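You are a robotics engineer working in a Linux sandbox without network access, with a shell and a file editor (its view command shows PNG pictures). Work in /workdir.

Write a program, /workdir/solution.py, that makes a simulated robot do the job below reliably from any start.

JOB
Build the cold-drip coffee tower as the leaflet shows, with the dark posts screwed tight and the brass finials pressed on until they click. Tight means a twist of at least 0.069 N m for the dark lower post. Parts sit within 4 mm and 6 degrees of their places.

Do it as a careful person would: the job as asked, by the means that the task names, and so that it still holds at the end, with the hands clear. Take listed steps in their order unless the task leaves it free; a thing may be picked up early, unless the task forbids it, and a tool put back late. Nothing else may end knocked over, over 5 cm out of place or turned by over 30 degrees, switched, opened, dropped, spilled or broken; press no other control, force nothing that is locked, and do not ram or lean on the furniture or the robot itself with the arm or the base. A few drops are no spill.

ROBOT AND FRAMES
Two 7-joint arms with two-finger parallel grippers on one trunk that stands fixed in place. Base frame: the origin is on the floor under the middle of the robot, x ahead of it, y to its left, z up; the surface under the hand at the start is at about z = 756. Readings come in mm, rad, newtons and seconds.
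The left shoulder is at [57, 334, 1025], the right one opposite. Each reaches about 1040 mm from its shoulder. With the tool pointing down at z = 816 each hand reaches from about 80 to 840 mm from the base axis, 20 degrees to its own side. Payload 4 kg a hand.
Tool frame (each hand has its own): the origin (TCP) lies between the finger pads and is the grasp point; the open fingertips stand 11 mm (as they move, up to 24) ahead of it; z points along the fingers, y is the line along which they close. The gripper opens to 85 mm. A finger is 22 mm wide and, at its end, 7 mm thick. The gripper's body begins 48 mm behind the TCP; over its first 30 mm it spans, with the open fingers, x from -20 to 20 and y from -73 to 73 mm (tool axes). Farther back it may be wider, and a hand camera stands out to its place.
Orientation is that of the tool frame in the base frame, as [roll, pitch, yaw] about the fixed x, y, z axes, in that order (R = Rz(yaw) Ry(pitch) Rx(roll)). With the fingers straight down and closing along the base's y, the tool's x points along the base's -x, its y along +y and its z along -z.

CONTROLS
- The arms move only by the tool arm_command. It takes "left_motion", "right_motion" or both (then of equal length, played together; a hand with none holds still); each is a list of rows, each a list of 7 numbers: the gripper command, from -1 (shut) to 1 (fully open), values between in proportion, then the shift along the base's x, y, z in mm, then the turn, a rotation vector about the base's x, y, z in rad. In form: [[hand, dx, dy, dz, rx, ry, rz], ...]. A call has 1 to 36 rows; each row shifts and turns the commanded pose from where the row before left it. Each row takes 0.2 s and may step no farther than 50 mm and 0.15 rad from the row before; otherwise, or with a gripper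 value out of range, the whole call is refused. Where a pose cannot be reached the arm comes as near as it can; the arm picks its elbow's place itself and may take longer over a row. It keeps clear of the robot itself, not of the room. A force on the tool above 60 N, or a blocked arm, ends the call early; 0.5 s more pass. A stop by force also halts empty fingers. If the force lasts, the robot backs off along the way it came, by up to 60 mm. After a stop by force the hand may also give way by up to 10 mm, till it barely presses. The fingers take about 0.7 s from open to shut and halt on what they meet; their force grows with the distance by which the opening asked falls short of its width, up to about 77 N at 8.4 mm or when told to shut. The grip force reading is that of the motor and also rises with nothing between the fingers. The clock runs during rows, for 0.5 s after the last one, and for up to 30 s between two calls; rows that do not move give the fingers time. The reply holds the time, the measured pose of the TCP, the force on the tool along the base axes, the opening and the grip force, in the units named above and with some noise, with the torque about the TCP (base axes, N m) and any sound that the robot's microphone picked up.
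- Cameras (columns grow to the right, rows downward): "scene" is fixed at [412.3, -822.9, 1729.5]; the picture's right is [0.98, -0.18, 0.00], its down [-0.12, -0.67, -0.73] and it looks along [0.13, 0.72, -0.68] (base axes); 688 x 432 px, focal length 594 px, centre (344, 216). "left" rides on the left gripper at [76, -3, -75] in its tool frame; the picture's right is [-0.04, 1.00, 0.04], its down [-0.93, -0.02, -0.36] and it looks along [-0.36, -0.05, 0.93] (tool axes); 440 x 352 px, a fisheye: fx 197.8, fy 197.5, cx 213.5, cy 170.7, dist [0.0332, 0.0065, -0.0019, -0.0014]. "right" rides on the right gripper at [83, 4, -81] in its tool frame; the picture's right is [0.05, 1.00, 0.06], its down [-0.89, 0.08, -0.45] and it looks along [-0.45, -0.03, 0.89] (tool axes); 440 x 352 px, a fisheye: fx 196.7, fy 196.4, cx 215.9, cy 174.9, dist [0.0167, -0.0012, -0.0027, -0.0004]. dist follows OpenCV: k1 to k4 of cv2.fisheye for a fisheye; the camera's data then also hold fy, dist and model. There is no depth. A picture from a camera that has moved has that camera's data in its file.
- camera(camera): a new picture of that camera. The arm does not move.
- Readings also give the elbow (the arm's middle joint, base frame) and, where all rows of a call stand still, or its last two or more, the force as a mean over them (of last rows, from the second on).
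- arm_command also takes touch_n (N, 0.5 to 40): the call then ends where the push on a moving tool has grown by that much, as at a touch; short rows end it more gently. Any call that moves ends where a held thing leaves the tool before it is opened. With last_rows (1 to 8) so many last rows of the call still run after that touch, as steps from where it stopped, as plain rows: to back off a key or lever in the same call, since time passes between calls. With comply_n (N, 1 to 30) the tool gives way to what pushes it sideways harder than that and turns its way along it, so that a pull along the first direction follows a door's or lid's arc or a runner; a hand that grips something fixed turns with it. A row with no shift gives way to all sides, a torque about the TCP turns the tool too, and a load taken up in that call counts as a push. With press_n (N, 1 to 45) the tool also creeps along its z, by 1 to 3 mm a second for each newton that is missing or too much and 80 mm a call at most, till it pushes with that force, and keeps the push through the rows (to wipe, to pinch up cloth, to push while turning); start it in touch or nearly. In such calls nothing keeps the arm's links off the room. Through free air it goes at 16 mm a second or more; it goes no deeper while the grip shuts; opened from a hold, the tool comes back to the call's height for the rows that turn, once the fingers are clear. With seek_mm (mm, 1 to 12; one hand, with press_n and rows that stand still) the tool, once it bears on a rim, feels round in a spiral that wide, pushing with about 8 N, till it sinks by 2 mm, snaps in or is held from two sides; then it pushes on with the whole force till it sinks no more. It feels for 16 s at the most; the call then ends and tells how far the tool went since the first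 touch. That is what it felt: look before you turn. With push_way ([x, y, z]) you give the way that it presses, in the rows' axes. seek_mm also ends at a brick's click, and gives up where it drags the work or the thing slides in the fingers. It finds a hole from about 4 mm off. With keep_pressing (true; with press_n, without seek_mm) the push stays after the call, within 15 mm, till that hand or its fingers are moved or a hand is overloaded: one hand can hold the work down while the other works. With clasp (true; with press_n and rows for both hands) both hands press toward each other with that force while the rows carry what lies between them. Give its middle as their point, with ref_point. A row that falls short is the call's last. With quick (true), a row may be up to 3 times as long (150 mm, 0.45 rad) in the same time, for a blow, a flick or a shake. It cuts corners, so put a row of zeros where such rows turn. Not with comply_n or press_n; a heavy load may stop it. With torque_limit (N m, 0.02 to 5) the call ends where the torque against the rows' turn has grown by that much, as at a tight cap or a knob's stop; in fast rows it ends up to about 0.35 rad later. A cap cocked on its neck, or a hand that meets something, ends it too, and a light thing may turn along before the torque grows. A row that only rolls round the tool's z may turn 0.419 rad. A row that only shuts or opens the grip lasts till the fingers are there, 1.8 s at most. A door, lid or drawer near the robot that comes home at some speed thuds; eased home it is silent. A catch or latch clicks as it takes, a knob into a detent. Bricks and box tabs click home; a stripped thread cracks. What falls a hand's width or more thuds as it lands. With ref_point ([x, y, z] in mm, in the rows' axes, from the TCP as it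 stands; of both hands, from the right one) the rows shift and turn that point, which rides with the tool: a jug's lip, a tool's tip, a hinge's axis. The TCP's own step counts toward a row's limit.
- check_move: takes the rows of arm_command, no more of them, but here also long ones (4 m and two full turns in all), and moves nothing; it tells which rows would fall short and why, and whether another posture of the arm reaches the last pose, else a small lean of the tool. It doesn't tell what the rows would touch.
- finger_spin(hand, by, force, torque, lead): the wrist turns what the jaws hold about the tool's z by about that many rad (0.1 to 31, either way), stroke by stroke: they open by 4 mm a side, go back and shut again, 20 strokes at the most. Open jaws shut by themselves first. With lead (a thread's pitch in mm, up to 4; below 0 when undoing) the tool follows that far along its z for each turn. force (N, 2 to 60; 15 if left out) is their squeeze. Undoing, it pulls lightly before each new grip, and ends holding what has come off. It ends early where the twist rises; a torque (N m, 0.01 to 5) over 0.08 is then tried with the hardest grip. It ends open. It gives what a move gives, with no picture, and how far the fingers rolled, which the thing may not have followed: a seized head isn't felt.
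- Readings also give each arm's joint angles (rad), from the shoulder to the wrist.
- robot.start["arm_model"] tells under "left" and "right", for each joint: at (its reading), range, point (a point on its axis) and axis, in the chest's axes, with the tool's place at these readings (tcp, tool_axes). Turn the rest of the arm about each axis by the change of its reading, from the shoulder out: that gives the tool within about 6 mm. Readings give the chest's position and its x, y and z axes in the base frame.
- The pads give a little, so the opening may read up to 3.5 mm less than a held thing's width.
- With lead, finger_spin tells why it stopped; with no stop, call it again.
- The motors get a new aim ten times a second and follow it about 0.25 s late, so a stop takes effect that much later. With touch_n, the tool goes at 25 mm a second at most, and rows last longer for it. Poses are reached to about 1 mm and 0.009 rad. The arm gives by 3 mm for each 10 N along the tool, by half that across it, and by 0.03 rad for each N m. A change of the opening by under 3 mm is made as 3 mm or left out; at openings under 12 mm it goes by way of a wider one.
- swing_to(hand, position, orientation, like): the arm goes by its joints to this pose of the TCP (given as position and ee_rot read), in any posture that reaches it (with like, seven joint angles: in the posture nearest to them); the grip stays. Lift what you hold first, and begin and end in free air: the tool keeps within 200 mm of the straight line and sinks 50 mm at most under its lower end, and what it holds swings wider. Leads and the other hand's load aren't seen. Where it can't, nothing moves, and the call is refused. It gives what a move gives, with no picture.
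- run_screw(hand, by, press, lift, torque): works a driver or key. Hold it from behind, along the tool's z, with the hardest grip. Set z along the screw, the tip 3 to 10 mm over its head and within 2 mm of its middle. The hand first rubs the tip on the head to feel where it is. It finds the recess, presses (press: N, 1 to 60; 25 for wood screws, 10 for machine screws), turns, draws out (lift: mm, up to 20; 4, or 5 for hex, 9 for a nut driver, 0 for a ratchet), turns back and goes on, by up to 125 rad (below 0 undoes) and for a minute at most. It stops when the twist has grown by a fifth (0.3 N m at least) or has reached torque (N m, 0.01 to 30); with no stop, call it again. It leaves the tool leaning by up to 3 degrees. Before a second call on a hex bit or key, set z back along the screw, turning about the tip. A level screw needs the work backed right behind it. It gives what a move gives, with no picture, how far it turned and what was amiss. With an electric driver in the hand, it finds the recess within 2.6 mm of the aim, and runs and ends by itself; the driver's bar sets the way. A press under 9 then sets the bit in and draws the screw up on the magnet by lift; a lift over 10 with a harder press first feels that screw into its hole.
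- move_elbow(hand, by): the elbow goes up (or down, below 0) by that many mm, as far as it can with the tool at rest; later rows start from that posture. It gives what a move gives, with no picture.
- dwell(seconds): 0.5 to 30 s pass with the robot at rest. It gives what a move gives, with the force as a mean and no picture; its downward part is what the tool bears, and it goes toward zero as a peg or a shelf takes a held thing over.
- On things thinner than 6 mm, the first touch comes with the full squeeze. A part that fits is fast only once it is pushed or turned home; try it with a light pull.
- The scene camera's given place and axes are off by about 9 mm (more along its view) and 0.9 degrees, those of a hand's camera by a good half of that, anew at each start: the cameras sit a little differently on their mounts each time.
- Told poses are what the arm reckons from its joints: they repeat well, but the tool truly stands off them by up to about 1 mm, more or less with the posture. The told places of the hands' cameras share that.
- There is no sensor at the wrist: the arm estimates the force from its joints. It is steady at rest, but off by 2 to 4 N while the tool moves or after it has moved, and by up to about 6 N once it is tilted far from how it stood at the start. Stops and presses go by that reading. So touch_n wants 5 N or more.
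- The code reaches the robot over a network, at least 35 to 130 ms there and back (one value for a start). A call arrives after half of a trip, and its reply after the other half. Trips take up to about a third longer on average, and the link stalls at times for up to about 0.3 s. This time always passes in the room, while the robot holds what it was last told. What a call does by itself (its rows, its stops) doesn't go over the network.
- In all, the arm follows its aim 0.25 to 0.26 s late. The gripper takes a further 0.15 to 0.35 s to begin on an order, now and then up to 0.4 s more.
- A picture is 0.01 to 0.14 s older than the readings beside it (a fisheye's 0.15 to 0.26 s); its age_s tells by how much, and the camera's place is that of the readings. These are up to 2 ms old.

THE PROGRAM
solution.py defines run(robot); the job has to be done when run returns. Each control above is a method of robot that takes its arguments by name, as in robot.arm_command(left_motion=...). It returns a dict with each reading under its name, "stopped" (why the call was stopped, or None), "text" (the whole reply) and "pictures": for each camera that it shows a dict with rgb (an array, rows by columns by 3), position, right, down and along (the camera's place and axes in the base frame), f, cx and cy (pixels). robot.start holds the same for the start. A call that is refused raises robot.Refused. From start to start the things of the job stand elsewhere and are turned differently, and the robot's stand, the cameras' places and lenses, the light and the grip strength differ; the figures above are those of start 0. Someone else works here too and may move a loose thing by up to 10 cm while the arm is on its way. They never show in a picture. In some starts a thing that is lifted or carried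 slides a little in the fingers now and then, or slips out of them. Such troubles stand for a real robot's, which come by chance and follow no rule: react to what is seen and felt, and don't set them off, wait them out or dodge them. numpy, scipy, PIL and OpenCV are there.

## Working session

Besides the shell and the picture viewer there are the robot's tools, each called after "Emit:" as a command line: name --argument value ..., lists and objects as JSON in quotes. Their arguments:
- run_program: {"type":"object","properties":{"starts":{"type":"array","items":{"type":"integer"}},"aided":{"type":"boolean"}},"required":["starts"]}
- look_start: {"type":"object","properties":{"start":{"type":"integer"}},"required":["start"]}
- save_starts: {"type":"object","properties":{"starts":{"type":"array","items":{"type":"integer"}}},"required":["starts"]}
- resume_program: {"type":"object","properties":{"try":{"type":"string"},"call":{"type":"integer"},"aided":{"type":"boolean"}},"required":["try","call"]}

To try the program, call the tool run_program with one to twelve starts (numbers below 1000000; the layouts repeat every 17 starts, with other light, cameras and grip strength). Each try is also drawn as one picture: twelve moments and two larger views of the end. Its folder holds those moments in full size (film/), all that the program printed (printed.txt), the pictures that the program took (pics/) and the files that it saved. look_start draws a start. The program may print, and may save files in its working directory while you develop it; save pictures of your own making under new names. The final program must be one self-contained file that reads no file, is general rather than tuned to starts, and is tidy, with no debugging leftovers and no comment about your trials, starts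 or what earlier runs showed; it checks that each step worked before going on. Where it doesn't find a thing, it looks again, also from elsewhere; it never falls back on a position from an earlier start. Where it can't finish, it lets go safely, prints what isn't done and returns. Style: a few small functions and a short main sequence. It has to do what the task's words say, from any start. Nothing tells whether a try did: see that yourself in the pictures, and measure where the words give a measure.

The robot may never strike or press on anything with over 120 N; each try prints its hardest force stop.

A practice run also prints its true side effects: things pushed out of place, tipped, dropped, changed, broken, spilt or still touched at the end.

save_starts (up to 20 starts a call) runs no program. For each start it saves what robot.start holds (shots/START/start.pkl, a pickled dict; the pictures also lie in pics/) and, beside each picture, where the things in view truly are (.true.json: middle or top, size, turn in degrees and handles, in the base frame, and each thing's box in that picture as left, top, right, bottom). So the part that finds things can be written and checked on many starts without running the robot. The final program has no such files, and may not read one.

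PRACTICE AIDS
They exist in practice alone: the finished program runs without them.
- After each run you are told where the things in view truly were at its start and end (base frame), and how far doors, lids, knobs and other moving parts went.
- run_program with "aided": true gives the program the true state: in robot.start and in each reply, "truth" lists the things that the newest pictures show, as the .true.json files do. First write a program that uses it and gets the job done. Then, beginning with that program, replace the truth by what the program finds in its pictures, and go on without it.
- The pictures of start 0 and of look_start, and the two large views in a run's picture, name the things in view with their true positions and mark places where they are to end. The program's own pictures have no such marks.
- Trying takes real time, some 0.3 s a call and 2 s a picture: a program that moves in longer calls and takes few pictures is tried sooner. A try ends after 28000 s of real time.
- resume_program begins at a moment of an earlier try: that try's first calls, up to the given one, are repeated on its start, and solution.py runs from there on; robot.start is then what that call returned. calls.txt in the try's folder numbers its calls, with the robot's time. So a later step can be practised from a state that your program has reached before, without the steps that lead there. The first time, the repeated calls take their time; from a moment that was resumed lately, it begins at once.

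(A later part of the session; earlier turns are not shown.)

```bash
cd /workdir; ls; ls src dev runs
```

```text
dev
pics
runs
shots
solution.py
src
start0
dev:
a.png
b.png
c.png
cal0.py
cal9.pkl
cal_s0.pkl
common.py
lib0.py
mot0.py
ortho.py
t.py
tones.pkl

runs:
002_start9
003_start0
004_start0
005_start0
006_start0
007_start0
008_start0
009_start1
009_start17
009_start2
009_start3
009_start4
009_start5
009_start6
009_start7
009_start8

src:
a_parts.py
b_view.py
c_find.py
```

```bash
cd /workdir; cat src/a_parts.py src/b_view.py src/c_find.py
```

```text
"""Builds the cold-drip coffee tower.

Every part is a solid of revolution. Parts are found by fitting their outlines to pictures from the
hand cameras, which are first calibrated against each other's views. Lengths are in mm, angles in rad.
"""
import itertools
from dataclasses import dataclass, replace

import cv2
import numpy as np
from scipy.optimize import least_squares
from scipy.spatial.transform import Rotation

X, Y, UP = np.eye(3)


def unit(v):
    return v / (np.linalg.norm(v, axis=-1, keepdims=True) + 1e-12)


def turn(rotvec):
    return Rotation.from_rotvec(rotvec).as_matrix()


def rotvec(R):
    return Rotation.from_matrix(R).as_rotvec()


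def swing(axis):
    """The shortest rotation vector that takes the vertical to `axis`."""
    side = np.cross(UP, axis) + 1e-9 * X
    return unit(side) * np.arctan2(np.linalg.norm(side, axis=-1), axis[..., 2])[..., None]


def heading(angle):
    return np.stack([np.cos(angle), np.sin(angle), np.zeros_like(angle)], -1)


def grid(*ranges):
    return np.stack(np.meshgrid(*ranges, indexing="ij"), -1).reshape(-1, len(ranges)).astype(float)


# ---------------------------------------------------------------- the parts

BRASS, DARK, PALE, GLASS, WHITE, BLACK = range(6)

# Sections from the foot up, at the kit's nominal size: bottom, top, bottom radius, top radius, material.
SECTIONS = {
    "base": [(3, 21, 85, 85, DARK)],
    "stud": [(0, 13, 3, 3, BRASS)],
    "dark post": [(0, 21.5, 8.4, 8.4, BRASS), (21.5, 108, 8.4, 8.4, DARK), (108, 143, 3.2, 3.2, BRASS)],
    "pale post": [(0, 110, 8.4, 8.4, PALE), (110, 127, 3.2, 3.2, BRASS)],
    "shelf": [(0, 9.6, 77.3, 77.3, DARK)],
    "carafe": [(0, 46, 33.5, 34, GLASS), (46, 62, 34, 21.5, GLASS), (62, 77.5, 21.5, 21.5, GLASS)],
    "funnel": [(0, 10, 18, 18, WHITE), (10, 25, 25.5, 25.5, WHITE)],
    "chamber": [(0, 19, 20, 20, GLASS), (19, 70, 27, 27, GLASS), (70, 80, 27.5, 27.5, BRASS)],
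    "filter": [(0, 5, 16.2, 16.2, WHITE), (5, 78, 1.6, 1.6, WHITE), (78, 92, 6, 6, BLACK)],
    "finial": [(0, 14.5, 9.7, 9.7, BRASS), (14.5, 20, 9.7, 7, BRASS), (20, 23.8, 7, 1.5, BRASS)],
    "globe": [(0, 16, 19, 19, GLASS), (16, 33, 27, 37, GLASS), (33, 47, 37, 40.3, GLASS),
              (47, 58, 40.3, 37, GLASS), (58, 73, 37, 25, GLASS), (73, 89.5, 25, 25, GLASS)],
    "lid": [(0, 7.7, 21.5, 21.5, DARK), (7.7, 13.8, 26.6, 26.6, DARK), (13.8, 28.5, 8, 8, BRASS)],
}
CORNERS = 62 * heading(np.arange(3) * 2 * np.pi / 3)

# Circles that show on a part's upper face: x, y, z, radius.
MARKS = {
    "base": [(0, 0, 23, 37), (0, 0, 23, 41.5)],
    "shelf": [(0, 0, 8, 21.5)] + [(x, y, 8, 4.2) for x, y, _ in CORNERS],
}


@dataclass(eq=False)
class Part:
    kind: str
    foot: np.ndarray
    R: np.ndarray
    scale: float

    @property
    def axis(self):
        return self.R[:, 2]

    @property
    def sections(self):
        return np.array(SECTIONS[self.kind]) * ([self.scale] * 4 + [1])

    @property
    def height(self):
        return SECTIONS[self.kind][-1][1] * self.scale

    @property
    def radius(self):
        return self.sections[:, 2:4].max()

    @property
    def bulk(self):
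        """Radius of a sphere about the middle that holds the part."""
        return np.hypot(self.radius, self.height / 2)

    @property
    def middle(self):
        return self.foot + self.axis * self.height / 2

    @property
    def lowest(self):
        s = self.sections
        return self.foot[2] + (s[:, :2] * self.axis[2] - s[:, 2:4] * np.hypot(*self.axis[:2])).min()

    def at(self, point):
        """Where a point of the nominal part is."""
        return self.foot + np.asarray(point) * self.scale @ self.R.T

    def moved(self, shift, R=np.eye(3), about=np.zeros(3)):
        return replace(self, foot=about + shift + R @ (self.foot - about), R=R @ self.R)

    def distance(self, points):
        """Distance of points from the part's outside; below zero within it."""
        q = (points - self.foot) @ self.R
        rho, z = np.hypot(q[..., 0], q[..., 1])[..., None], q[..., 2:]
        z0, z1, r0, r1, _ = self.sections.T
        side = (rho - r0 - (r1 - r0) * np.clip((z - z0) / (z1 - z0), 0, 1)) * (z1 - z0) / np.hypot(z1 - z0, r1 - r0)
        end = np.maximum(z0 - z, z - z1)
        return (np.hypot(side.clip(0), end.clip(0)) + np.maximum(side, end).clip(None, 0)).min(-1)

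    def material_seen(self, eye, points, before=False):
        """The material that the rays from `eye` through (or only up to) `points` meet first; -1 for none."""
        e, d = (eye - self.foot) @ self.R, unit(points - eye) @ self.R
        z0, z1, r0, r1, material = self.sections.T
        dx, dy, dz = d[..., :1], d[..., 1:2], d[..., 2:] + 1e-9
        slope, flat = (r1 - r0) / (z1 - z0), dx * dx + dy * dy + 1e-12
        nearest = -(e[0] * dx + e[1] * dy) / flat
        miss = np.hypot(e[0] + nearest * dx, e[1] + nearest * dy)
        deepest = nearest + slope * dz * miss / np.sqrt(flat * np.maximum(flat - (slope * dz) ** 2, 1e-12))
        t0, t1 = (z0 - e[2]) / dz, (z1 - e[2]) / dz
        end = np.linalg.norm(points - eye, axis=-1, keepdims=True) - 3 if before else np.inf
        first, last = np.minimum(t0, t1).clip(0), np.maximum(t0, t1).clip(None, end)
        t = np.clip(deepest, first, last)
        hit = (np.hypot(e[0] + t * dx, e[1] + t * dy) < r0 + slope * (e[2] + t * dz - z0)) & (first < last)
        return np.where(hit.any(-1), material[np.where(hit, t0 + t1, np.inf).argmin(-1)], -1).astype(int)

    def outline(self, eye):
        """Points on the edges that show from `eye`, and the directions across these edges."""
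        e = (eye - self.foot) @ self.R
        points, tangents, circles = [], [], set()
        for z0, z1, r0, r1, _ in self.sections:
            circles |= {(0, 0, z0, r0), (0, 0, z1, r1)}
            cos = (r0 + (r1 - r0) * (e[2] - z0) / (z1 - z0)) / (np.hypot(e[0], e[1]) + 1e-9)
            for sign in (-1, 1) if abs(cos) < 1 else ():
                out = heading(np.arctan2(e[1], e[0]) + sign * np.arccos(cos))
                start, along = r0 * out + z0 * UP, (r1 - r0) * out + (z1 - z0) * UP
                n = 1 + int(np.linalg.norm(np.cross(along, unit(start - e))) / 2.5)
                points.append(start + np.outer(np.arange(0.5, n) / n, along))
                tangents.append(np.tile(along, (n, 1)))
        marks = [np.array(m) * self.scale for m in MARKS.get(self.kind, []) if e[2] > m[2] + 30]
        for x, y, z, r in sorted(circles) + marks:
            angles = np.linspace(0, 2 * np.pi, int(8 * np.sqrt(r)), endpoint=False)
            points.append([x, y, z] + r * heading(angles))
            tangents.append(heading(angles + np.pi / 2))
        first_mark = sum(map(len, points[:len(points) - len(marks)]))
        points = self.foot + np.vstack(points) @ self.R.T
        across = unit(np.cross(np.vstack(tangents) @ self.R.T, points - eye))
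        one, other = self.material_seen(eye, np.array([points + 0.2 * across, points - 0.2 * across]))
        shows = (one != other) | (np.arange(len(points)) >= first_mark)
        return points[shows], across[shows]


def studs(base):
    return [Part("stud", base.at(corner + 21 * UP), base.R, base.scale) for corner in CORNERS]


# ---------------------------------------------------------------- the hand's shape

def fingertip(opening):
    """How far the fingertips stand ahead of the TCP."""
    return np.sqrt(57 ** 2 - (opening / 2 - 5.5) ** 2) - 32.5


def balls(start, end, half_width, radius):
    """A strip of spheres (x, y, z, radius) from one (y, z) to another in the tool frame."""
    steps = np.linspace(start, end, 1 + int(np.ceil(np.linalg.norm(np.subtract(end, start)) / (1.3 * radius))))
    xs = np.linspace(radius - half_width, half_width - radius, 1 + int(np.ceil(1.5 * (half_width / radius - 1))))
    return [(x, y, z, radius) for x in xs for y, z in steps]


def hand_spheres(opening, lens):
    """Spheres that fill the gripper, its camera at `lens` and the wrist, in the tool frame."""
    y, tip = opening / 2, fingertip(opening)
    knuckle = (min(62, 53 + opening / 5), -66 - opening / 4.5)
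    finger = np.array(balls((y + 3.5, tip - 3), (y + 3.5, tip - 8), 11.5, 3.5)
                      + balls((y + 7, tip - 13), (y + 7, tip - 36), 11.5, 7)
                      + balls((y + 7, tip - 45), (y + 24, tip - 51), 14, 7)
                      + balls((y + 24, tip - 51), knuckle, 14, 8)
                      + balls((y + 7, tip - 47), (13, -75), 20, 7)
                      + balls((0, -64), (26, -78), 21, 16))
    rest = ([(0, 0, z, 42) for z in range(-135, -310, -34)]
            + [(-45, y, z, 16) for y in (-7, 7) for z in (-95, -112)]
            + [(62, y, -161, 23) for y in (-28, 0, 28)]
            + [(lens[0] + 7, lens[1], lens[2] - 17, 26)])
    return np.vstack([finger, finger * [1, -1, 1, 1], rest])


# ---------------------------------------------------------------- pictures

class View:
    """A picture from a hand camera. `error` is that camera's mounting error: a shift and a turn in its own axes."""

    def __init__(self, picture, tool, opening, error):
        self.picture, self.tool, self.opening = picture, tool, opening
        told = np.array([picture["right"], picture["down"], picture["along"]]).T
        self.told = np.array(picture["position"], float), Rotation.from_matrix(told).as_matrix()
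        self.smooth = cv2.GaussianBlur(picture["rgb"].astype(np.float32), (0, 0), 0.6) + 12
        self.likeness = None
        self.correct(error)

    def camera(self, error):
        eye, R = self.told
        return eye + R @ error[:3], R @ turn(error[3:])

    def correct(self, error):
        self.eye, self.R = self.camera(error)
        self.open = np.zeros(self.smooth.shape[:2], np.float32)
        cv2.circle(self.open, (round(self.picture["cx"]), round(self.picture["cy"])), 213, 1, -1)
        spheres = hand_spheres(self.opening, np.zeros(3))
        spheres = spheres[spheres[:, 3] < 20]
        centres = self.tool[0] + spheres[:, :3] @ self.tool[1].T
        sizes = 260 * spheres[:, 3] / np.linalg.norm(centres - self.eye, axis=1) + 4
        for (u, v), size in zip(self.project(centres), sizes):
            cv2.circle(self.open, (round(u), round(v)), round(size), 0, -1)

    def classify(self, board):
        """Rates each pixel's likeness to each material; points on the board give the light's colour."""
        tone = np.log(self.smooth) @ OPPONENT
        seen = sample(tone, self.project(board[self.shows(board)]))
        seen = seen if len(seen) > 20 else tone[self.open > 0]
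        tone -= np.median(seen[seen[:, 0] >= np.percentile(seen[:, 0], 40)], 0)
        odds = []
        for mean, trend, spread in COLOURS:
            root = np.linalg.cholesky(np.outer(trend, trend) + np.diag(spread) ** 2)
            off = (((tone - mean) @ np.linalg.inv(root).T) ** 2).sum(-1)
            odds.append((1 + off / 8) ** -5.5 / np.linalg.det(root))
        self.likeness = [np.sqrt(o / np.max(odds, 0)).astype(np.float32) * self.open for o in odds[:BLACK + 1]]

    def shows(self, points, others=()):
        """Which points lie in the picture, hidden neither by the hand nor by other parts."""
        visible = sample(self.open, self.project(points)) > 0.99
        for other in others if len(points) else ():
            sight = unit(points - self.eye)
            if np.linalg.norm(np.cross(sight, other.middle - self.eye), axis=1).min() < other.bulk:
                hidden = other.material_seen(self.eye, points, before=True)
                visible &= hidden < 0
        return visible

    def stretch(self, angle):
        return np.polyval([*self.picture["dist"][::-1], 1], angle * angle)

    def project(self, points):
        q, p = (points - self.eye) @ self.R, self.picture
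        off = np.hypot(q[..., 0], q[..., 1]) + 1e-9
        angle = np.minimum(np.arctan2(off, q[..., 2]), 1.6)
        return q[..., :2] * (angle * self.stretch(angle) / off)[..., None] * [p["f"], p["fy"]] + [p["cx"], p["cy"]]

    def rays(self, pixels):
        """Directions through pixels, in the camera's axes."""
        p = self.picture
        q = (pixels - [p["cx"], p["cy"]]) / [p["f"], p["fy"]]
        angle = off = np.linalg.norm(q, axis=-1, keepdims=True)
        for _ in range(8):
            angle = off / self.stretch(angle)
        return np.concatenate([unit(q) * np.sin(angle), np.cos(angle)], -1)


# Turns log RGB into lightness, redness and yellowness.
OPPONENT = np.array([[1 / 3, 1, 0.5], [1 / 3, -1, 0.5], [1 / 3, 0, -1]], np.float32)

# Mean, main trend and spread of each material's colour beside the board's; then board, table and all else.
COLOURS = [
    ((-0.48, 0.11, 0.48), (-0.24, 0.06, 0.20), (0.22, 0.05, 0.05)),
    ((-0.77, 0.10, -0.02), (-0.14, 0.04, 0.08), (0.18, 0.035, 0.04)),
    ((-0.38, 0.09, 0.16), (-0.25, 0.035, 0.08), (0.22, 0.025, 0.04)),
    ((0.05, -0.15, -0.22), (-0.05, 0.03, 0.05), (0.14, 0.025, 0.04)),
    ((0.10, -0.11, -0.27), (-0.15, 0.03, 0.06), (0.23, 0.02, 0.04)),
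    ((-0.80, -0.08, -0.25), (-0.12, 0.04, 0.09), (0.25, 0.025, 0.05)),
    ((-0.05, 0.00, 0.01), (-0.10, 0.018, 0.035), (0.15, 0.016, 0.025)),
    ((0.12, -0.01, -0.04), (-0.11, 0.03, 0.11), (0.18, 0.05, 0.05)),
    ((-0.30, 0.00, 0.00), (0.00, 0.00, 0.00), (1.00, 0.40, 0.60)),
]


def sample(image, pixels):
    flat = pixels.reshape(-1, 2).astype(np.float32)
    padded = np.pad(flat, ((0, 256 - len(flat) % 256), (0, 0))).reshape(-1, 256, 2)
    values = cv2.remap(image, padded, None, cv2.INTER_LINEAR).reshape(-1, *image.shape[2:])
    return values[:len(flat)].reshape(pixels.shape[:-1] + image.shape[2:])


def features(view):
    grey = cv2.cvtColor(view.picture["rgb"], cv2.COLOR_RGB2GRAY)
    sift = cv2.SIFT_create(contrastThreshold=0.01, enable_precise_upscale=True)
    keys, patterns = sift.detectAndCompute(grey, view.open.astype(np.uint8))
    return view.rays(np.array([k.pt for k in keys])), np.sqrt(patterns / patterns.sum(1, keepdims=True))


def mismatch(pair, error):
    """By how many pixels the matched rays of two views miss each other."""
    (eye_a, Ra), (eye_b, Rb) = pair[0].camera(error), pair[1].camera(error)
    a, b, baseline = pair[2] @ Ra.T, pair[3] @ Rb.T, unit(eye_b - eye_a)
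    na, nb = np.cross(baseline, a), np.cross(baseline, b)
    return pair[0].picture["f"] * (na * b).sum(1) / np.sqrt((na * na + nb * nb).sum(1))


def calibrate(views):
    """The mounting error with which the views of one camera agree best, and their matched rays."""
    error, pairs = np.zeros(6), []
    for (one, (rays_a, a)), (other, (rays_b, b)) in itertools.combinations([(v, features(v)) for v in views], 2):
        if np.linalg.norm(one.eye - other.eye) > 30:
            found = [m for m, second in cv2.BFMatcher().knnMatch(a, b, k=2) if m.distance < 0.82 * second.distance]
            a, b = rays_a[[m.queryIdx for m in found]], rays_b[[m.trainIdx for m in found]]
            likely = abs(mismatch((one, other, a, b), error)) < 15
            pairs.append((one, other, a[likely], b[likely]))
    for tolerance in (4, 1.2, 0.4):
        error = least_squares(lambda e: np.concatenate([mismatch(pair, e) for pair in pairs]), error,
                              loss="cauchy", f_scale=tolerance, x_scale=[1, 1, 1, 0.003, 0.003, 0.003]).x
    for view in views:
        view.correct(error)
    return error, pairs


# ---------------------------------------------------------------- fitting and finding

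def edges(view, group, others, reach):
    """Looks for the picture's edges within `reach` pixels of a group's outline.

    Gives the outline points, their pixel shift for each mm, the edges' offsets and how surely each is an edge.
    """
    points, across = map(np.vstack, zip(*[part.outline(view.eye) for part in group]))
    visible = view.shows(points, others)
    points, across = points[visible], across[visible]
    pixels = view.project(points)
    slopes = view.project(points[:, None] + np.eye(3)) - pixels[:, None]
    along = unit(np.einsum("ni,nij->nj", np.cross(across, points - view.eye), slopes))
    normal = along[:, ::-1] * [1, -1]
    offsets = np.arange(-reach - 1, reach + 1.1, 0.5)
    line = pixels[:, None] + offsets[:, None] * normal[:, None]
    one, other = (sample(view.smooth, line + side * along[:, None]) @ OPPONENT for side in (-0.8, 0.8))
    weight = [1, 1.5, 1.3] / ((one + other)[..., :1].mean(1, keepdims=True) / 2 + 10)
    strength = np.linalg.norm(((one + other)[:, 2:] - (one + other)[:, :-2]) / 2 * weight, axis=-1)
    askew = np.linalg.norm((one - other)[:, 1:-1] / 1.6 * weight, axis=-1)
    before, here, after = strength[:, :-2], strength[:, 1:-1], strength[:, 2:]
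    peaks = here * (here >= before) * (here >= after)
    best = np.arange(len(points)), (np.sqrt(peaks) * np.exp(-0.7 * (offsets[2:-2] / reach) ** 2)).argmax(1)
    fine = 0.25 * (before - after)[best] / ((before + after - 2 * here)[best] - 1e-9)
    sure = peaks[best] ** 2 / (peaks[best] ** 2 + 4 * askew[:, 1:-1][best] ** 2 + 0.035 ** 2)
    return points, np.einsum("nij,nj->ni", slopes, normal), offsets[2:-2][best[1]] + fine.clip(-0.3, 0.3), sure


# How far a fit may go: shifts along x, y and z, turns about them, and the change of size.
FREE = (20, 20, 20, 0.5, 0.5, 0.5, 1e-6)
LEVEL = (20, 20, 20, 1e-5, 1e-5, 0.5, 1e-6)
SLIDING = (20, 20, 0.2, 1e-5, 1e-5, 0.5, 1e-6)
SIZING = (20, 20, 20, 1e-5, 1e-5, 0.5, 0.05)


def fit(group, views, others=(), freedom=FREE, reaches=(4, 3, 2, 1.5, 1.5)):
    """Moves a group of parts as one until its outline lies on the views' edges. Also gives the share that does."""
    total, prior, support = np.zeros(7), np.diag(1 / np.square(freedom)), 0
    for reach in reaches:
        centre, matrix, vector, supported, counted = group[0].middle, prior.copy(), -prior @ total, 0, 0.3
        for view in views:
            points, slope, offset, sure = edges(view, group, others, reach)
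            rows = np.c_[slope, np.cross(points - centre, slope), (slope * (points - centre)).sum(1)]
            weight = sure / (1 + (offset / (0.4 * reach)) ** 2) ** 2 * 200 / (len(points) + 50)
            matrix += rows.T * weight @ rows
            vector += rows.T * weight @ offset
            supported += (sure / (1 + (offset / 1.1) ** 4)).sum() / (len(points) + 30)
            counted += len(points) / (len(points) + 30)
        step = np.linalg.solve(matrix, vector)
        total, support = total + step, supported / counted
        group = [part.moved(step[:3] + step[6] * (part.foot - centre), turn(step[3:6]), centre) for part in group]
        group = [replace(part, scale=part.scale * (1 + step[6])) for part in group]
    return group, support


def probes(kind):
    """Points in and round a nominal part, the material that each tests for, and what its presence counts."""
    found = []
    sections = SECTIONS[kind]
    sizes = [np.sqrt((z1 - z0 + r0) * r0) for z0, z1, r0, _, _ in sections]
    widest = max(max(s[2:4]) for s in sections)
    for (z0, z1, r0, r1, material), size in zip(sections, sizes):
        n = int(np.ceil(16 * size / sum(sizes)))
        for i in range(n):
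            t, out = (i + 0.5) / n, heading(2.4 * len(found) / 2)
            r, height = r0 + t * (r1 - r0), (z0 + t * (z1 - z0)) * UP
            clear = widest if material == sections[0][4] and z1 < 3 * widest else r
            found += [(*(height + max(0.85 * r - 3, 0) * out), material, 1), (*(height - (1.2 * clear + 7) * out), material, -0.6)]
    found = np.array(found)
    return found[:, :3], found[:, 3].astype(int), found[:, 4] * 2 / len(found)


def likeness(views, points, material):
    """How much the points look like the material, as a mean over the views, near ones counting more."""
    total, weights = 0, 0.15
    for view in views:
        pixels, weight = view.project(points), 1 / (1 + (((points - view.eye) / 350) ** 2).sum(-1) ** 2)
        total = total + weight * sample(view.likeness[material], pixels)
        weights = weights + weight * sample(view.open, pixels)
    return total / weights


def colour_score(kind, scale, feet, Rs, views):
    points, materials, counts = probes(kind)
    points = feet[:, None] + np.einsum("nij,kj->nki", Rs, points * scale)
    return sum(likeness(views, points[:, materials == m], m) @ counts[materials == m] for m in set(materials))


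def nearest_views(views, point, count=7):
    showing = [view for view in views if view.shows(point + grid([-15, 15], [-15, 15], [0])).any()]
    return sorted(showing, key=lambda view: np.linalg.norm(view.eye - point))[:count]


def with_best_turn(part, views):
    """A base or shelf turned so that its three corners lie on the studs or holes."""
    angles = np.radians(np.arange(0, 360, 2))
    height = 27 if part.kind == "base" else 8
    ring = [part.at(r * heading(angles) + height * UP) for r in (62, 51, 72)]
    if part.kind == "base":
        signal = likeness(views, ring[0], BRASS)
    else:
        signal = 0
        for view in views:
            on, inner, outer = (np.log(sample(view.smooth, view.project(r)).mean(-1) + 1) for r in ring)
            signal = signal + view.shows(ring[0]) * np.minimum(abs(on - inner), abs(on - outer)).clip(0, 0.4)
    signal = signal.reshape(3, -1).sum(0)
    best = angles[(signal + 0.7 * (np.roll(signal, 1) + np.roll(signal, -1))).argmax()]
    return replace(part, R=part.R @ turn(best * UP))


def guesses(kind, scale, views, spots, levels, known, upright):
    """Resting poses over the spots that agree best with the views' colours, the best first."""
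    z0, z1, r, _, material = max(SECTIONS[kind], key=lambda s: (s[1] - s[0]) * s[2] ** 2)
    core = scale * ((z0 + z1) / 2 * UP + (50 * X if r > 50 else 0))
    if upright:
        axes, heights = UP[None], np.add(levels, core[2])
    else:
        z = np.linspace(1, 0.85 if r > 50 else -1, 40 if r > 50 else 400)
        axes = heading(2.39996 * np.arange(len(z))) * np.sqrt(1 - z * z)[:, None] + np.outer(z, UP)
        heights = min(levels) + np.arange(5, 60, 5)
    cores = (spots[:, None] * [1, 1, 0] + np.outer(heights, UP)).reshape(-1, 3)
    cores = cores[np.argsort(-likeness(views, cores, material))[:20000]]
    for part in known:
        cores = cores[part.distance(cores) > 3]
    cores, Rs = cores[:3000 if upright else 400], turn(swing(axes))
    feet = cores[:, None] - Rs @ core
    lowest = feet[..., 2] + [Part(kind, np.zeros(3), R, scale).lowest for R in Rs]
    i, j = np.nonzero(abs(lowest[..., None] - levels).min(-1) < 4)
    feet, Rs = feet[i, j], Rs[j]
    scores = np.concatenate([colour_score(kind, scale, feet[k:k + 5000], Rs[k:k + 5000], views)
                             for k in range(0, len(feet) + 1, 5000)])
    tops = feet + Rs[:, :, 2] * scale * max(SECTIONS[kind][-1][1], r)
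    while len(scores) and scores.max() > 0.08:
        k = scores.argmax()
        yield Part(kind, feet[k], Rs[k], scale)
        scores[np.linalg.norm(feet - feet[k], axis=1) + np.linalg.norm(tops - tops[k], axis=1) < 8 + 0.4 * r] = 0


def refine(part, views, others, freedom):
    """Fits one part to the views that show it best, and rates the result by its edges and its colours."""
    views = nearest_views(views, part.middle)
    if not views:
        return part, 0
    (part,), support = fit([part], views, others, freedom, (6, 4, 3, 2, 1.5, 1.5) if part.radius > 20 else (3, 3, 2, 1.5, 1.5))
    if part.kind in MARKS:
        part = with_best_turn(part, views)
        (part, *_), support = fit([part] + (studs(part) if part.kind == "base" else []), views, others, freedom, (2, 2, 1.5))
    colour = colour_score(part.kind, part.scale, part.foot[None], part.R[None], views)[0]
    return part, support * np.clip(colour / 0.3, 0, 1)
```

```bash
cd /workdir; cat dev/common.py dev/t.py; cat solution.py; cat dev/mot0.py
```

```text
import sys, glob, pickle, time, json
sys.path.insert(0, '/workdir/dev')
for f in sorted(glob.glob('/workdir/src/*.py')): exec(compile(open(f).read(), f, 'exec'))
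np.set_printoptions(suppress=True, precision=2, linewidth=160)
KIND = {'tower base': 'base', 'pale upper post': 'pale post', 'dark lower post': 'dark post', 'round shelf': 'shelf', 'small glass carafe': 'carafe', 'china funnel': 'funnel',
        'glass brew chamber': 'chamber', 'lift-out filter': 'filter', 'glass water globe': 'globe', 'globe lid': 'lid', 'brass finial': 'finial'}
def mkview(p, err=np.zeros(6)):
    r, s = p['r'], p['side']
    v = View(p, (np.array(r[s + '_position']), Rotation.from_euler('xyz', r[s + '_ee_rot']).as_matrix()), r[s + '_width'], err); v.side = s
    return v
def true_parts(truth):
    s = [t for t in truth if t['name'] == 'tower base'][0]['size'][0] / 170
    return [Part(KIND[t['name']], np.array([*t['centre'][:2], t['foot_top_z'][0]]), turn(UP * np.radians(t['yaw'] + 90)), s) for t in truth if t['tilt'] == 0 and t['name'] in KIND]
def draw(v, parts, k=2, box=None, col=(0, 255, 0)):
    im = cv2.resize(v.picture['rgb'], None, fx=k, fy=k, interpolation=cv2.INTER_CUBIC)
    for p in parts:
        for u in v.project(p.outline(v.eye)[0]):
            x, y = np.round((u + .5) * k - .5).astype(int)
            if 0 <= x < im.shape[1] and 0 <= y < im.shape[0]: im[y, x] = col
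    if box is not None:
        c = (v.project(box[0]) * k).astype(int); h = box[1]
        im = np.pad(im, ((2000, 2000), (2000, 2000), (0, 0)))[2000 + c[1] - h:2000 + c[1] + h, 2000 + c[0] - h:2000 + c[0] + h]
    return im[::-1, ::-1]
def sheet(ims, n, name='/workdir/dev/a.png'):
    ims = list(ims) + [0 * ims[0]] * (-len(ims) % n)
    cv2.imwrite(name, np.vstack([np.hstack(ims[i:i + n]) for i in range(0, len(ims), n)])[:, :, ::-1])
def load9(s):
    D = pickle.load(open(f'/workdir/runs/009_start{s}/pics.pkl', 'rb')); E = pickle.load(open('/workdir/dev/cal9.pkl', 'rb'))
    V = []
    for p in D['pics']:
        v = mkview(p, E[s, p['side']])
        if all(np.linalg.norm(v.eye - w.eye) > 10 for w in V): V.append(v)
    return V, true_parts(D['start']['truth']), D['start']['truth']
from common import *
import itertools
for s in map(int,sys.argv[1:]):
    V,T,tr=load9(s); t0=time.time()
    for v in V: v.classify(grid(np.arange(450,720,15),np.arange(-300,350,15),[765]))
    c=[refine(g,V,[],SIZING) for g in itertools.islice(guesses('base',1.02,V,grid(np.arange(380,760,8),np.arange(-350,400,8),[0]),[765],[],True),8)]
    print(s,'base',[(round(q,2),p.foot.round(1).tolist(),round(p.scale,4)) for p,q in c[:4]],T[0].foot,T[0].scale,round(time.time()-t0))
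    b=max(c,key=lambda x:x[1])[0]; known=[b]; z=b.foot[2]; S=b.scale
    for v in V: v.classify(b.foot+grid(np.arange(-110,190,15),np.arange(-350,400,15),[0]))
    spots=b.foot+grid(np.arange(-290,380,4),np.arange(-470,480,4),[0])
    for kind,n in [('shelf',2),('globe',1),('carafe',1),('chamber',1),('dark post',3),('lid',1),('funnel',1),('pale post',3),('filter',1),('finial',3)]:
        t0=time.time()
        c=[refine(g,V,known,SLIDING) for g in itertools.islice(guesses(kind,S,V,spots,[z+11.3*S,z] if kind=='shelf' else [z,z-11.3*S],known,True),3*n+2)]
        o=np.argsort([-q for p,q in c]); out=[]; k=0
        for i in o:
            p,q=c[i]
            if min(o.distance(p.middle) for o in known)<0: continue
            e=min([t.foot-p.foot for t in T if t.kind==kind]+[np.full(3,999)],key=np.linalg.norm)
            out.append(f'#{i} {q:.2f} '+(str(e.round(1)) if np.linalg.norm(e)<15 else '-'))
            if k<n and q>.45: known.append(p)
            k+=1
            if k>n: break
        print('  ',kind,' | '.join(out),f'{time.time()-t0:.0f}s')
import numpy as np, cv2, pickle, time
from scipy.spatial.transform import Rotation as Rot

def project(p, X):
    d = np.asarray(X, float) - p['position']
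    x, y, z = d @ p['right'], d @ p['down'], d @ p['along']
    if 'dist' not in p:
        return np.stack([p['cx'] + p['f'] * x / z, p['cy'] + p['f'] * y / z], -1)
    r = np.hypot(x, y) + 1e-9
    t = np.arctan2(r, z); k = p['dist']
    td = t * (1 + k[0]*t**2 + k[1]*t**4 + k[2]*t**6 + k[3]*t**8)
    return np.stack([p['cx'] + p['f'] * td * x / r, p['cy'] + p['fy'] * td * y / r], -1)

def ray(p, uv):
    uv = np.asarray(uv, float)
    x = (uv[..., 0] - p['cx']) / p['f']; y = (uv[..., 1] - p['cy']) / p.get('fy', p['f'])
    if 'dist' not in p:
        z = np.ones_like(x)
    else:
        td = np.hypot(x, y) + 1e-9; t = td.copy(); k = p['dist']
        for _ in range(10):
            t = td / (1 + k[0]*t**2 + k[1]*t**4 + k[2]*t**6 + k[3]*t**8)
        x, y, z = x / td * np.sin(t), y / td * np.sin(t), np.cos(t)
    d = x[..., None] * np.array(p['right']) + y[..., None] * np.array(p['down']) + z[..., None] * np.array(p['along'])
    return d / np.linalg.norm(d, axis=-1, keepdims=True)

def on_plane(p, uv, z):
    d = ray(p, uv)
    return p['position'] + d * ((z - p['position'][2]) / d[..., 2:3])

class Arm:
    def __init__(s, robot, side):
        s.robot, s.side = robot, side
        s.read(robot.start); s.p, s.R = s.mp.copy(), s.mR.copy(); s.g = 1.0
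    def read(s, r):
        s.r = r
        s.mp = np.array(r[s.side + '_position']); s.mR = Rot.from_euler('xyz', r[s.side + '_ee_rot']).as_matrix()
        s.w = r[s.side + '_width']; s.F = np.array(r[s.side + '_force']); s.T = np.array(r[s.side + '_torque'])
    def rows(s, rows, **kw):
        r = s.robot.arm_command(**{s.side + '_motion': [[float(v) for v in x] for x in rows]}, **kw)
        s.read(r)
        if r['stopped'] or kw: s.p, s.R = s.mp.copy(), s.mR.copy()
        else:
            for x in rows:
                s.p = s.p + x[1:4]; s.R = Rot.from_rotvec(x[4:7]).as_matrix() @ s.R
            if np.linalg.norm(s.p - s.mp) > 3: print('SHORT', s.mp - s.p, r['text'].split('chest axes')[-1]); s.p, s.R = s.mp.copy(), s.mR.copy()
        return r
    def go(s, p=None, R=None, step=40, turn=0.13, **kw):
        d = np.zeros(3) if p is None else np.array(p) - s.p
        w = np.zeros(3) if R is None else Rot.from_matrix(R @ s.R.T).as_rotvec()
        n = max(1, int(np.ceil(max(np.linalg.norm(d) / step, np.linalg.norm(w) / turn))))
        rows = [[s.g, *(d / n), *(w / n)]] * n
        for i in range(0, n, 36):
            r = s.rows(rows[i:i + 36], **kw)
            if r['stopped']: print('STOP', r['text']); break
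        return r
    def grip(s, w):
        s.g = float(np.clip(w / 42.5 - 1, -1, 1))
        return s.rows([[s.g, 0, 0, 0, 0, 0, 0]])

def down(yaw):
    return Rot.from_euler('z', yaw, degrees=True).as_matrix() @ np.diag([-1., 1, -1])

def lookR(arm, robot, along, up=(0, 0, 1)):
    p = robot.start['pictures'][arm.side]
    R0 = Rot.from_euler('xyz', robot.start[arm.side + '_ee_rot']).as_matrix()
    Ct = R0.T @ np.array([p['right'], p['down'], p['along']]).T
    ct = R0.T @ (p['position'] - robot.start[arm.side + '_position'])
    a = np.array(along, float); a /= np.linalg.norm(a)
    d = np.array(up, float); d -= a * (d @ a); d /= np.linalg.norm(d)
    U, _, Vt = np.linalg.svd(np.array([np.cross(d, a), d, a]).T @ Ct.T)
    return U @ Vt, U @ Vt @ ct

def pose(yaw, tilt):
    return down(yaw) @ Rot.from_euler('y', tilt, degrees=True).as_matrix()
def extra(r):
    return [l for l in r['text'].split('\n') if not l.startswith(('left_', 'right_', 'chest', 'time'))]
def truth(r, name):
    return [(t['centre'], t['yaw'], t['tilt'], t['foot_top_z']) for t in r['truth'] if name in t['name']]
def exact(A, p, R, n=3, lever=np.zeros(3)):
    A.go(p, R, step=15)
    for i in range(n):
        e = np.array(p) - A.mp; w = Rot.from_matrix(R @ A.mR.T).as_rotvec()
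        if n > 3: print('  err', e.round(2), (w * 1000).round(1))
        if np.linalg.norm(e) < .25 and np.linalg.norm(w) < .002: break
        A.rows([[A.g, *e, *w]])
def rep(A, tag, r):
    A.read(r); print(tag, r['time'], A.mp, r[A.side + '_ee_rot'], 'F', A.F, 'T', A.T, A.w, r[A.side + '_gripper_force'], extra(r))

def run(robot):
    L, Rr = Arm(robot, 'left'), Arm(robot, 'right')
    pics = []
    def snap(A, tag='', **kw):
        r0 = robot.dwell(seconds=0.5)
        r = robot.camera(camera=A.side)
        p = r['pictures'][A.side]; p['side'] = A.side; p['tag'] = tag; p.update(kw)
        p['r'] = {k: v for k, v in r0.items() if k not in ('pictures', 'text')}
        pics.append(p)
    b = [t for t in robot.start['truth'] if 'base' in t['name']][0]
    B = Rot.from_euler('z', b['yaw'] + 90, degrees=True).as_matrix(); O = np.array([*b['centre'][:2], b['foot_top_z'][0]])
    Rr.go([380, -480, 1150], pose(-80, 0))
    for A, sg in ((L, 1), (Rr, -1)):
        for x, y, z, yaw, t in [(500, 230, 1030, 10, 0), (540, 100, 1000, 10, -30), (540, 120, 1000, 90, -10), (600, 150, 1000, 170, 30), (580, 230, 1000, 180, 0), (540, 250, 1000, 270, -10)]:
            A.go([x, y * sg, z], pose(yaw * sg, t)); snap(A, 'cal')
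        for u, v, h, yaw, t in [(20, 270, 240, 260, 0), (70, 250, 230, 180, 15), (20, 220, 230, 100, 0), (-20, 270, 230, 20, -10)]:
            A.go(O + B @ [u, v * sg, h], pose(yaw * sg, t)); snap(A, 'sur')
        A.go([380, 480 * sg, 1150], pose(90 * sg, 0))
    p = robot.camera(camera='scene')['pictures']['scene']
    pickle.dump(dict(pics=pics, scene=p, start=robot.start), open('pics.pkl', 'wb'))
    if abs(b['centre'][0] - 593) < 1:
        L.go([570, 70, 1000], pose(120, 0))
        for k, st in ((1, .25), (2, .25), (3, .25), (4, .002), (6, .002)):
            out = []
            p0, R0 = L.mp, L.mR
            for i in range(12):
                row = [1, 0, 0, 0, 0, 0, 0]; row[k] = st * (1 if i < 8 else -1)
                L.rows([row]); out.append(np.r_[L.mp - p0, 1000 * Rot.from_matrix(L.mR @ R0.T).as_rotvec()])
            print(k); print(np.array(out).T.round(1))

class Arm:
    def __init__(s, robot, side):
        s.robot, s.side = robot, side
        s.read(robot.start); s.p, s.R = s.mp.copy(), s.mR.copy(); s.g = 1.0
    def read(s, r):
        s.r = r
        s.mp = np.array(r[s.side + '_position']); s.mR = Rot.from_euler('xyz', r[s.side + '_ee_rot']).as_matrix()
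        s.w = r[s.side + '_width']; s.F = np.array(r[s.side + '_force']); s.T = np.array(r[s.side + '_torque'])
    def rows(s, rows, **kw):
        r = s.robot.arm_command(**{s.side + '_motion': [[float(v) for v in x] for x in rows]}, **kw)
        s.read(r)
        if r['stopped'] or kw: s.p, s.R = s.mp.copy(), s.mR.copy()
        else:
            for x in rows:
                s.p = s.p + x[1:4]; s.R = Rot.from_rotvec(x[4:7]).as_matrix() @ s.R
            if np.linalg.norm(s.p - s.mp) > 3: print('SHORT', s.mp - s.p, r['text'].split('chest axes')[-1]); s.p, s.R = s.mp.copy(), s.mR.copy()
        return r
    def go(s, p=None, R=None, step=40, turn=0.13, **kw):
        d = np.zeros(3) if p is None else np.array(p) - s.p
        w = np.zeros(3) if R is None else Rot.from_matrix(R @ s.R.T).as_rotvec()
        n = max(1, int(np.ceil(max(np.linalg.norm(d) / step, np.linalg.norm(w) / turn))))
        rows = [[s.g, *(d / n), *(w / n)]] * n
        for i in range(0, n, 36):
            r = s.rows(rows[i:i + 36], **kw)
            if r['stopped']: print('STOP', r['text']); break
        return r
    def grip(s, w):
        s.g = float(np.clip(w / 42.5 - 1, -1, 1))
        return s.rows([[s.g, 0, 0, 0, 0, 0, 0]])

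def down(yaw):
    return Rot.from_euler('z', yaw, degrees=True).as_matrix() @ np.diag([-1., 1, -1])

def lookR(arm, robot, along, up=(0, 0, 1)):
    p = robot.start['pictures'][arm.side]
    R0 = Rot.from_euler('xyz', robot.start[arm.side + '_ee_rot']).as_matrix()
    Ct = R0.T @ np.array([p['right'], p['down'], p['along']]).T
    ct = R0.T @ (p['position'] - robot.start[arm.side + '_position'])
    a = np.array(along, float); a /= np.linalg.norm(a)
    d = np.array(up, float); d -= a * (d @ a); d /= np.linalg.norm(d)
    U, _, Vt = np.linalg.svd(np.array([np.cross(d, a), d, a]).T @ Ct.T)
    return U @ Vt, U @ Vt @ ct

def pose(yaw, tilt):
    return down(yaw) @ Rot.from_euler('y', tilt, degrees=True).as_matrix()
def extra(r):
    return [l for l in r['text'].split('\n') if not l.startswith(('left_', 'right_', 'chest', 'time'))]
def truth(r, name):
    return [(t['centre'], t['yaw'], t['tilt'], t['foot_top_z']) for t in r['truth'] if name in t['name']]
def exact(A, p, R, n=3, lever=np.zeros(3)):
    A.go(p, R, step=15)
    for i in range(n):
        e = np.array(p) - A.mp; w = Rot.from_matrix(R @ A.mR.T).as_rotvec()
        if n > 3: print('  err', e.round(2), (w * 1000).round(1))
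        if np.linalg.norm(e) < .25 and np.linalg.norm(w) < .002: break
        A.rows([[A.g, *e, *w]])
def rep(A, tag, r):
    A.read(r); print(tag, r['time'], A.mp, r[A.side + '_ee_rot'], 'F', A.F, 'T', A.T, A.w, r[A.side + '_gripper_force'], extra(r))
```

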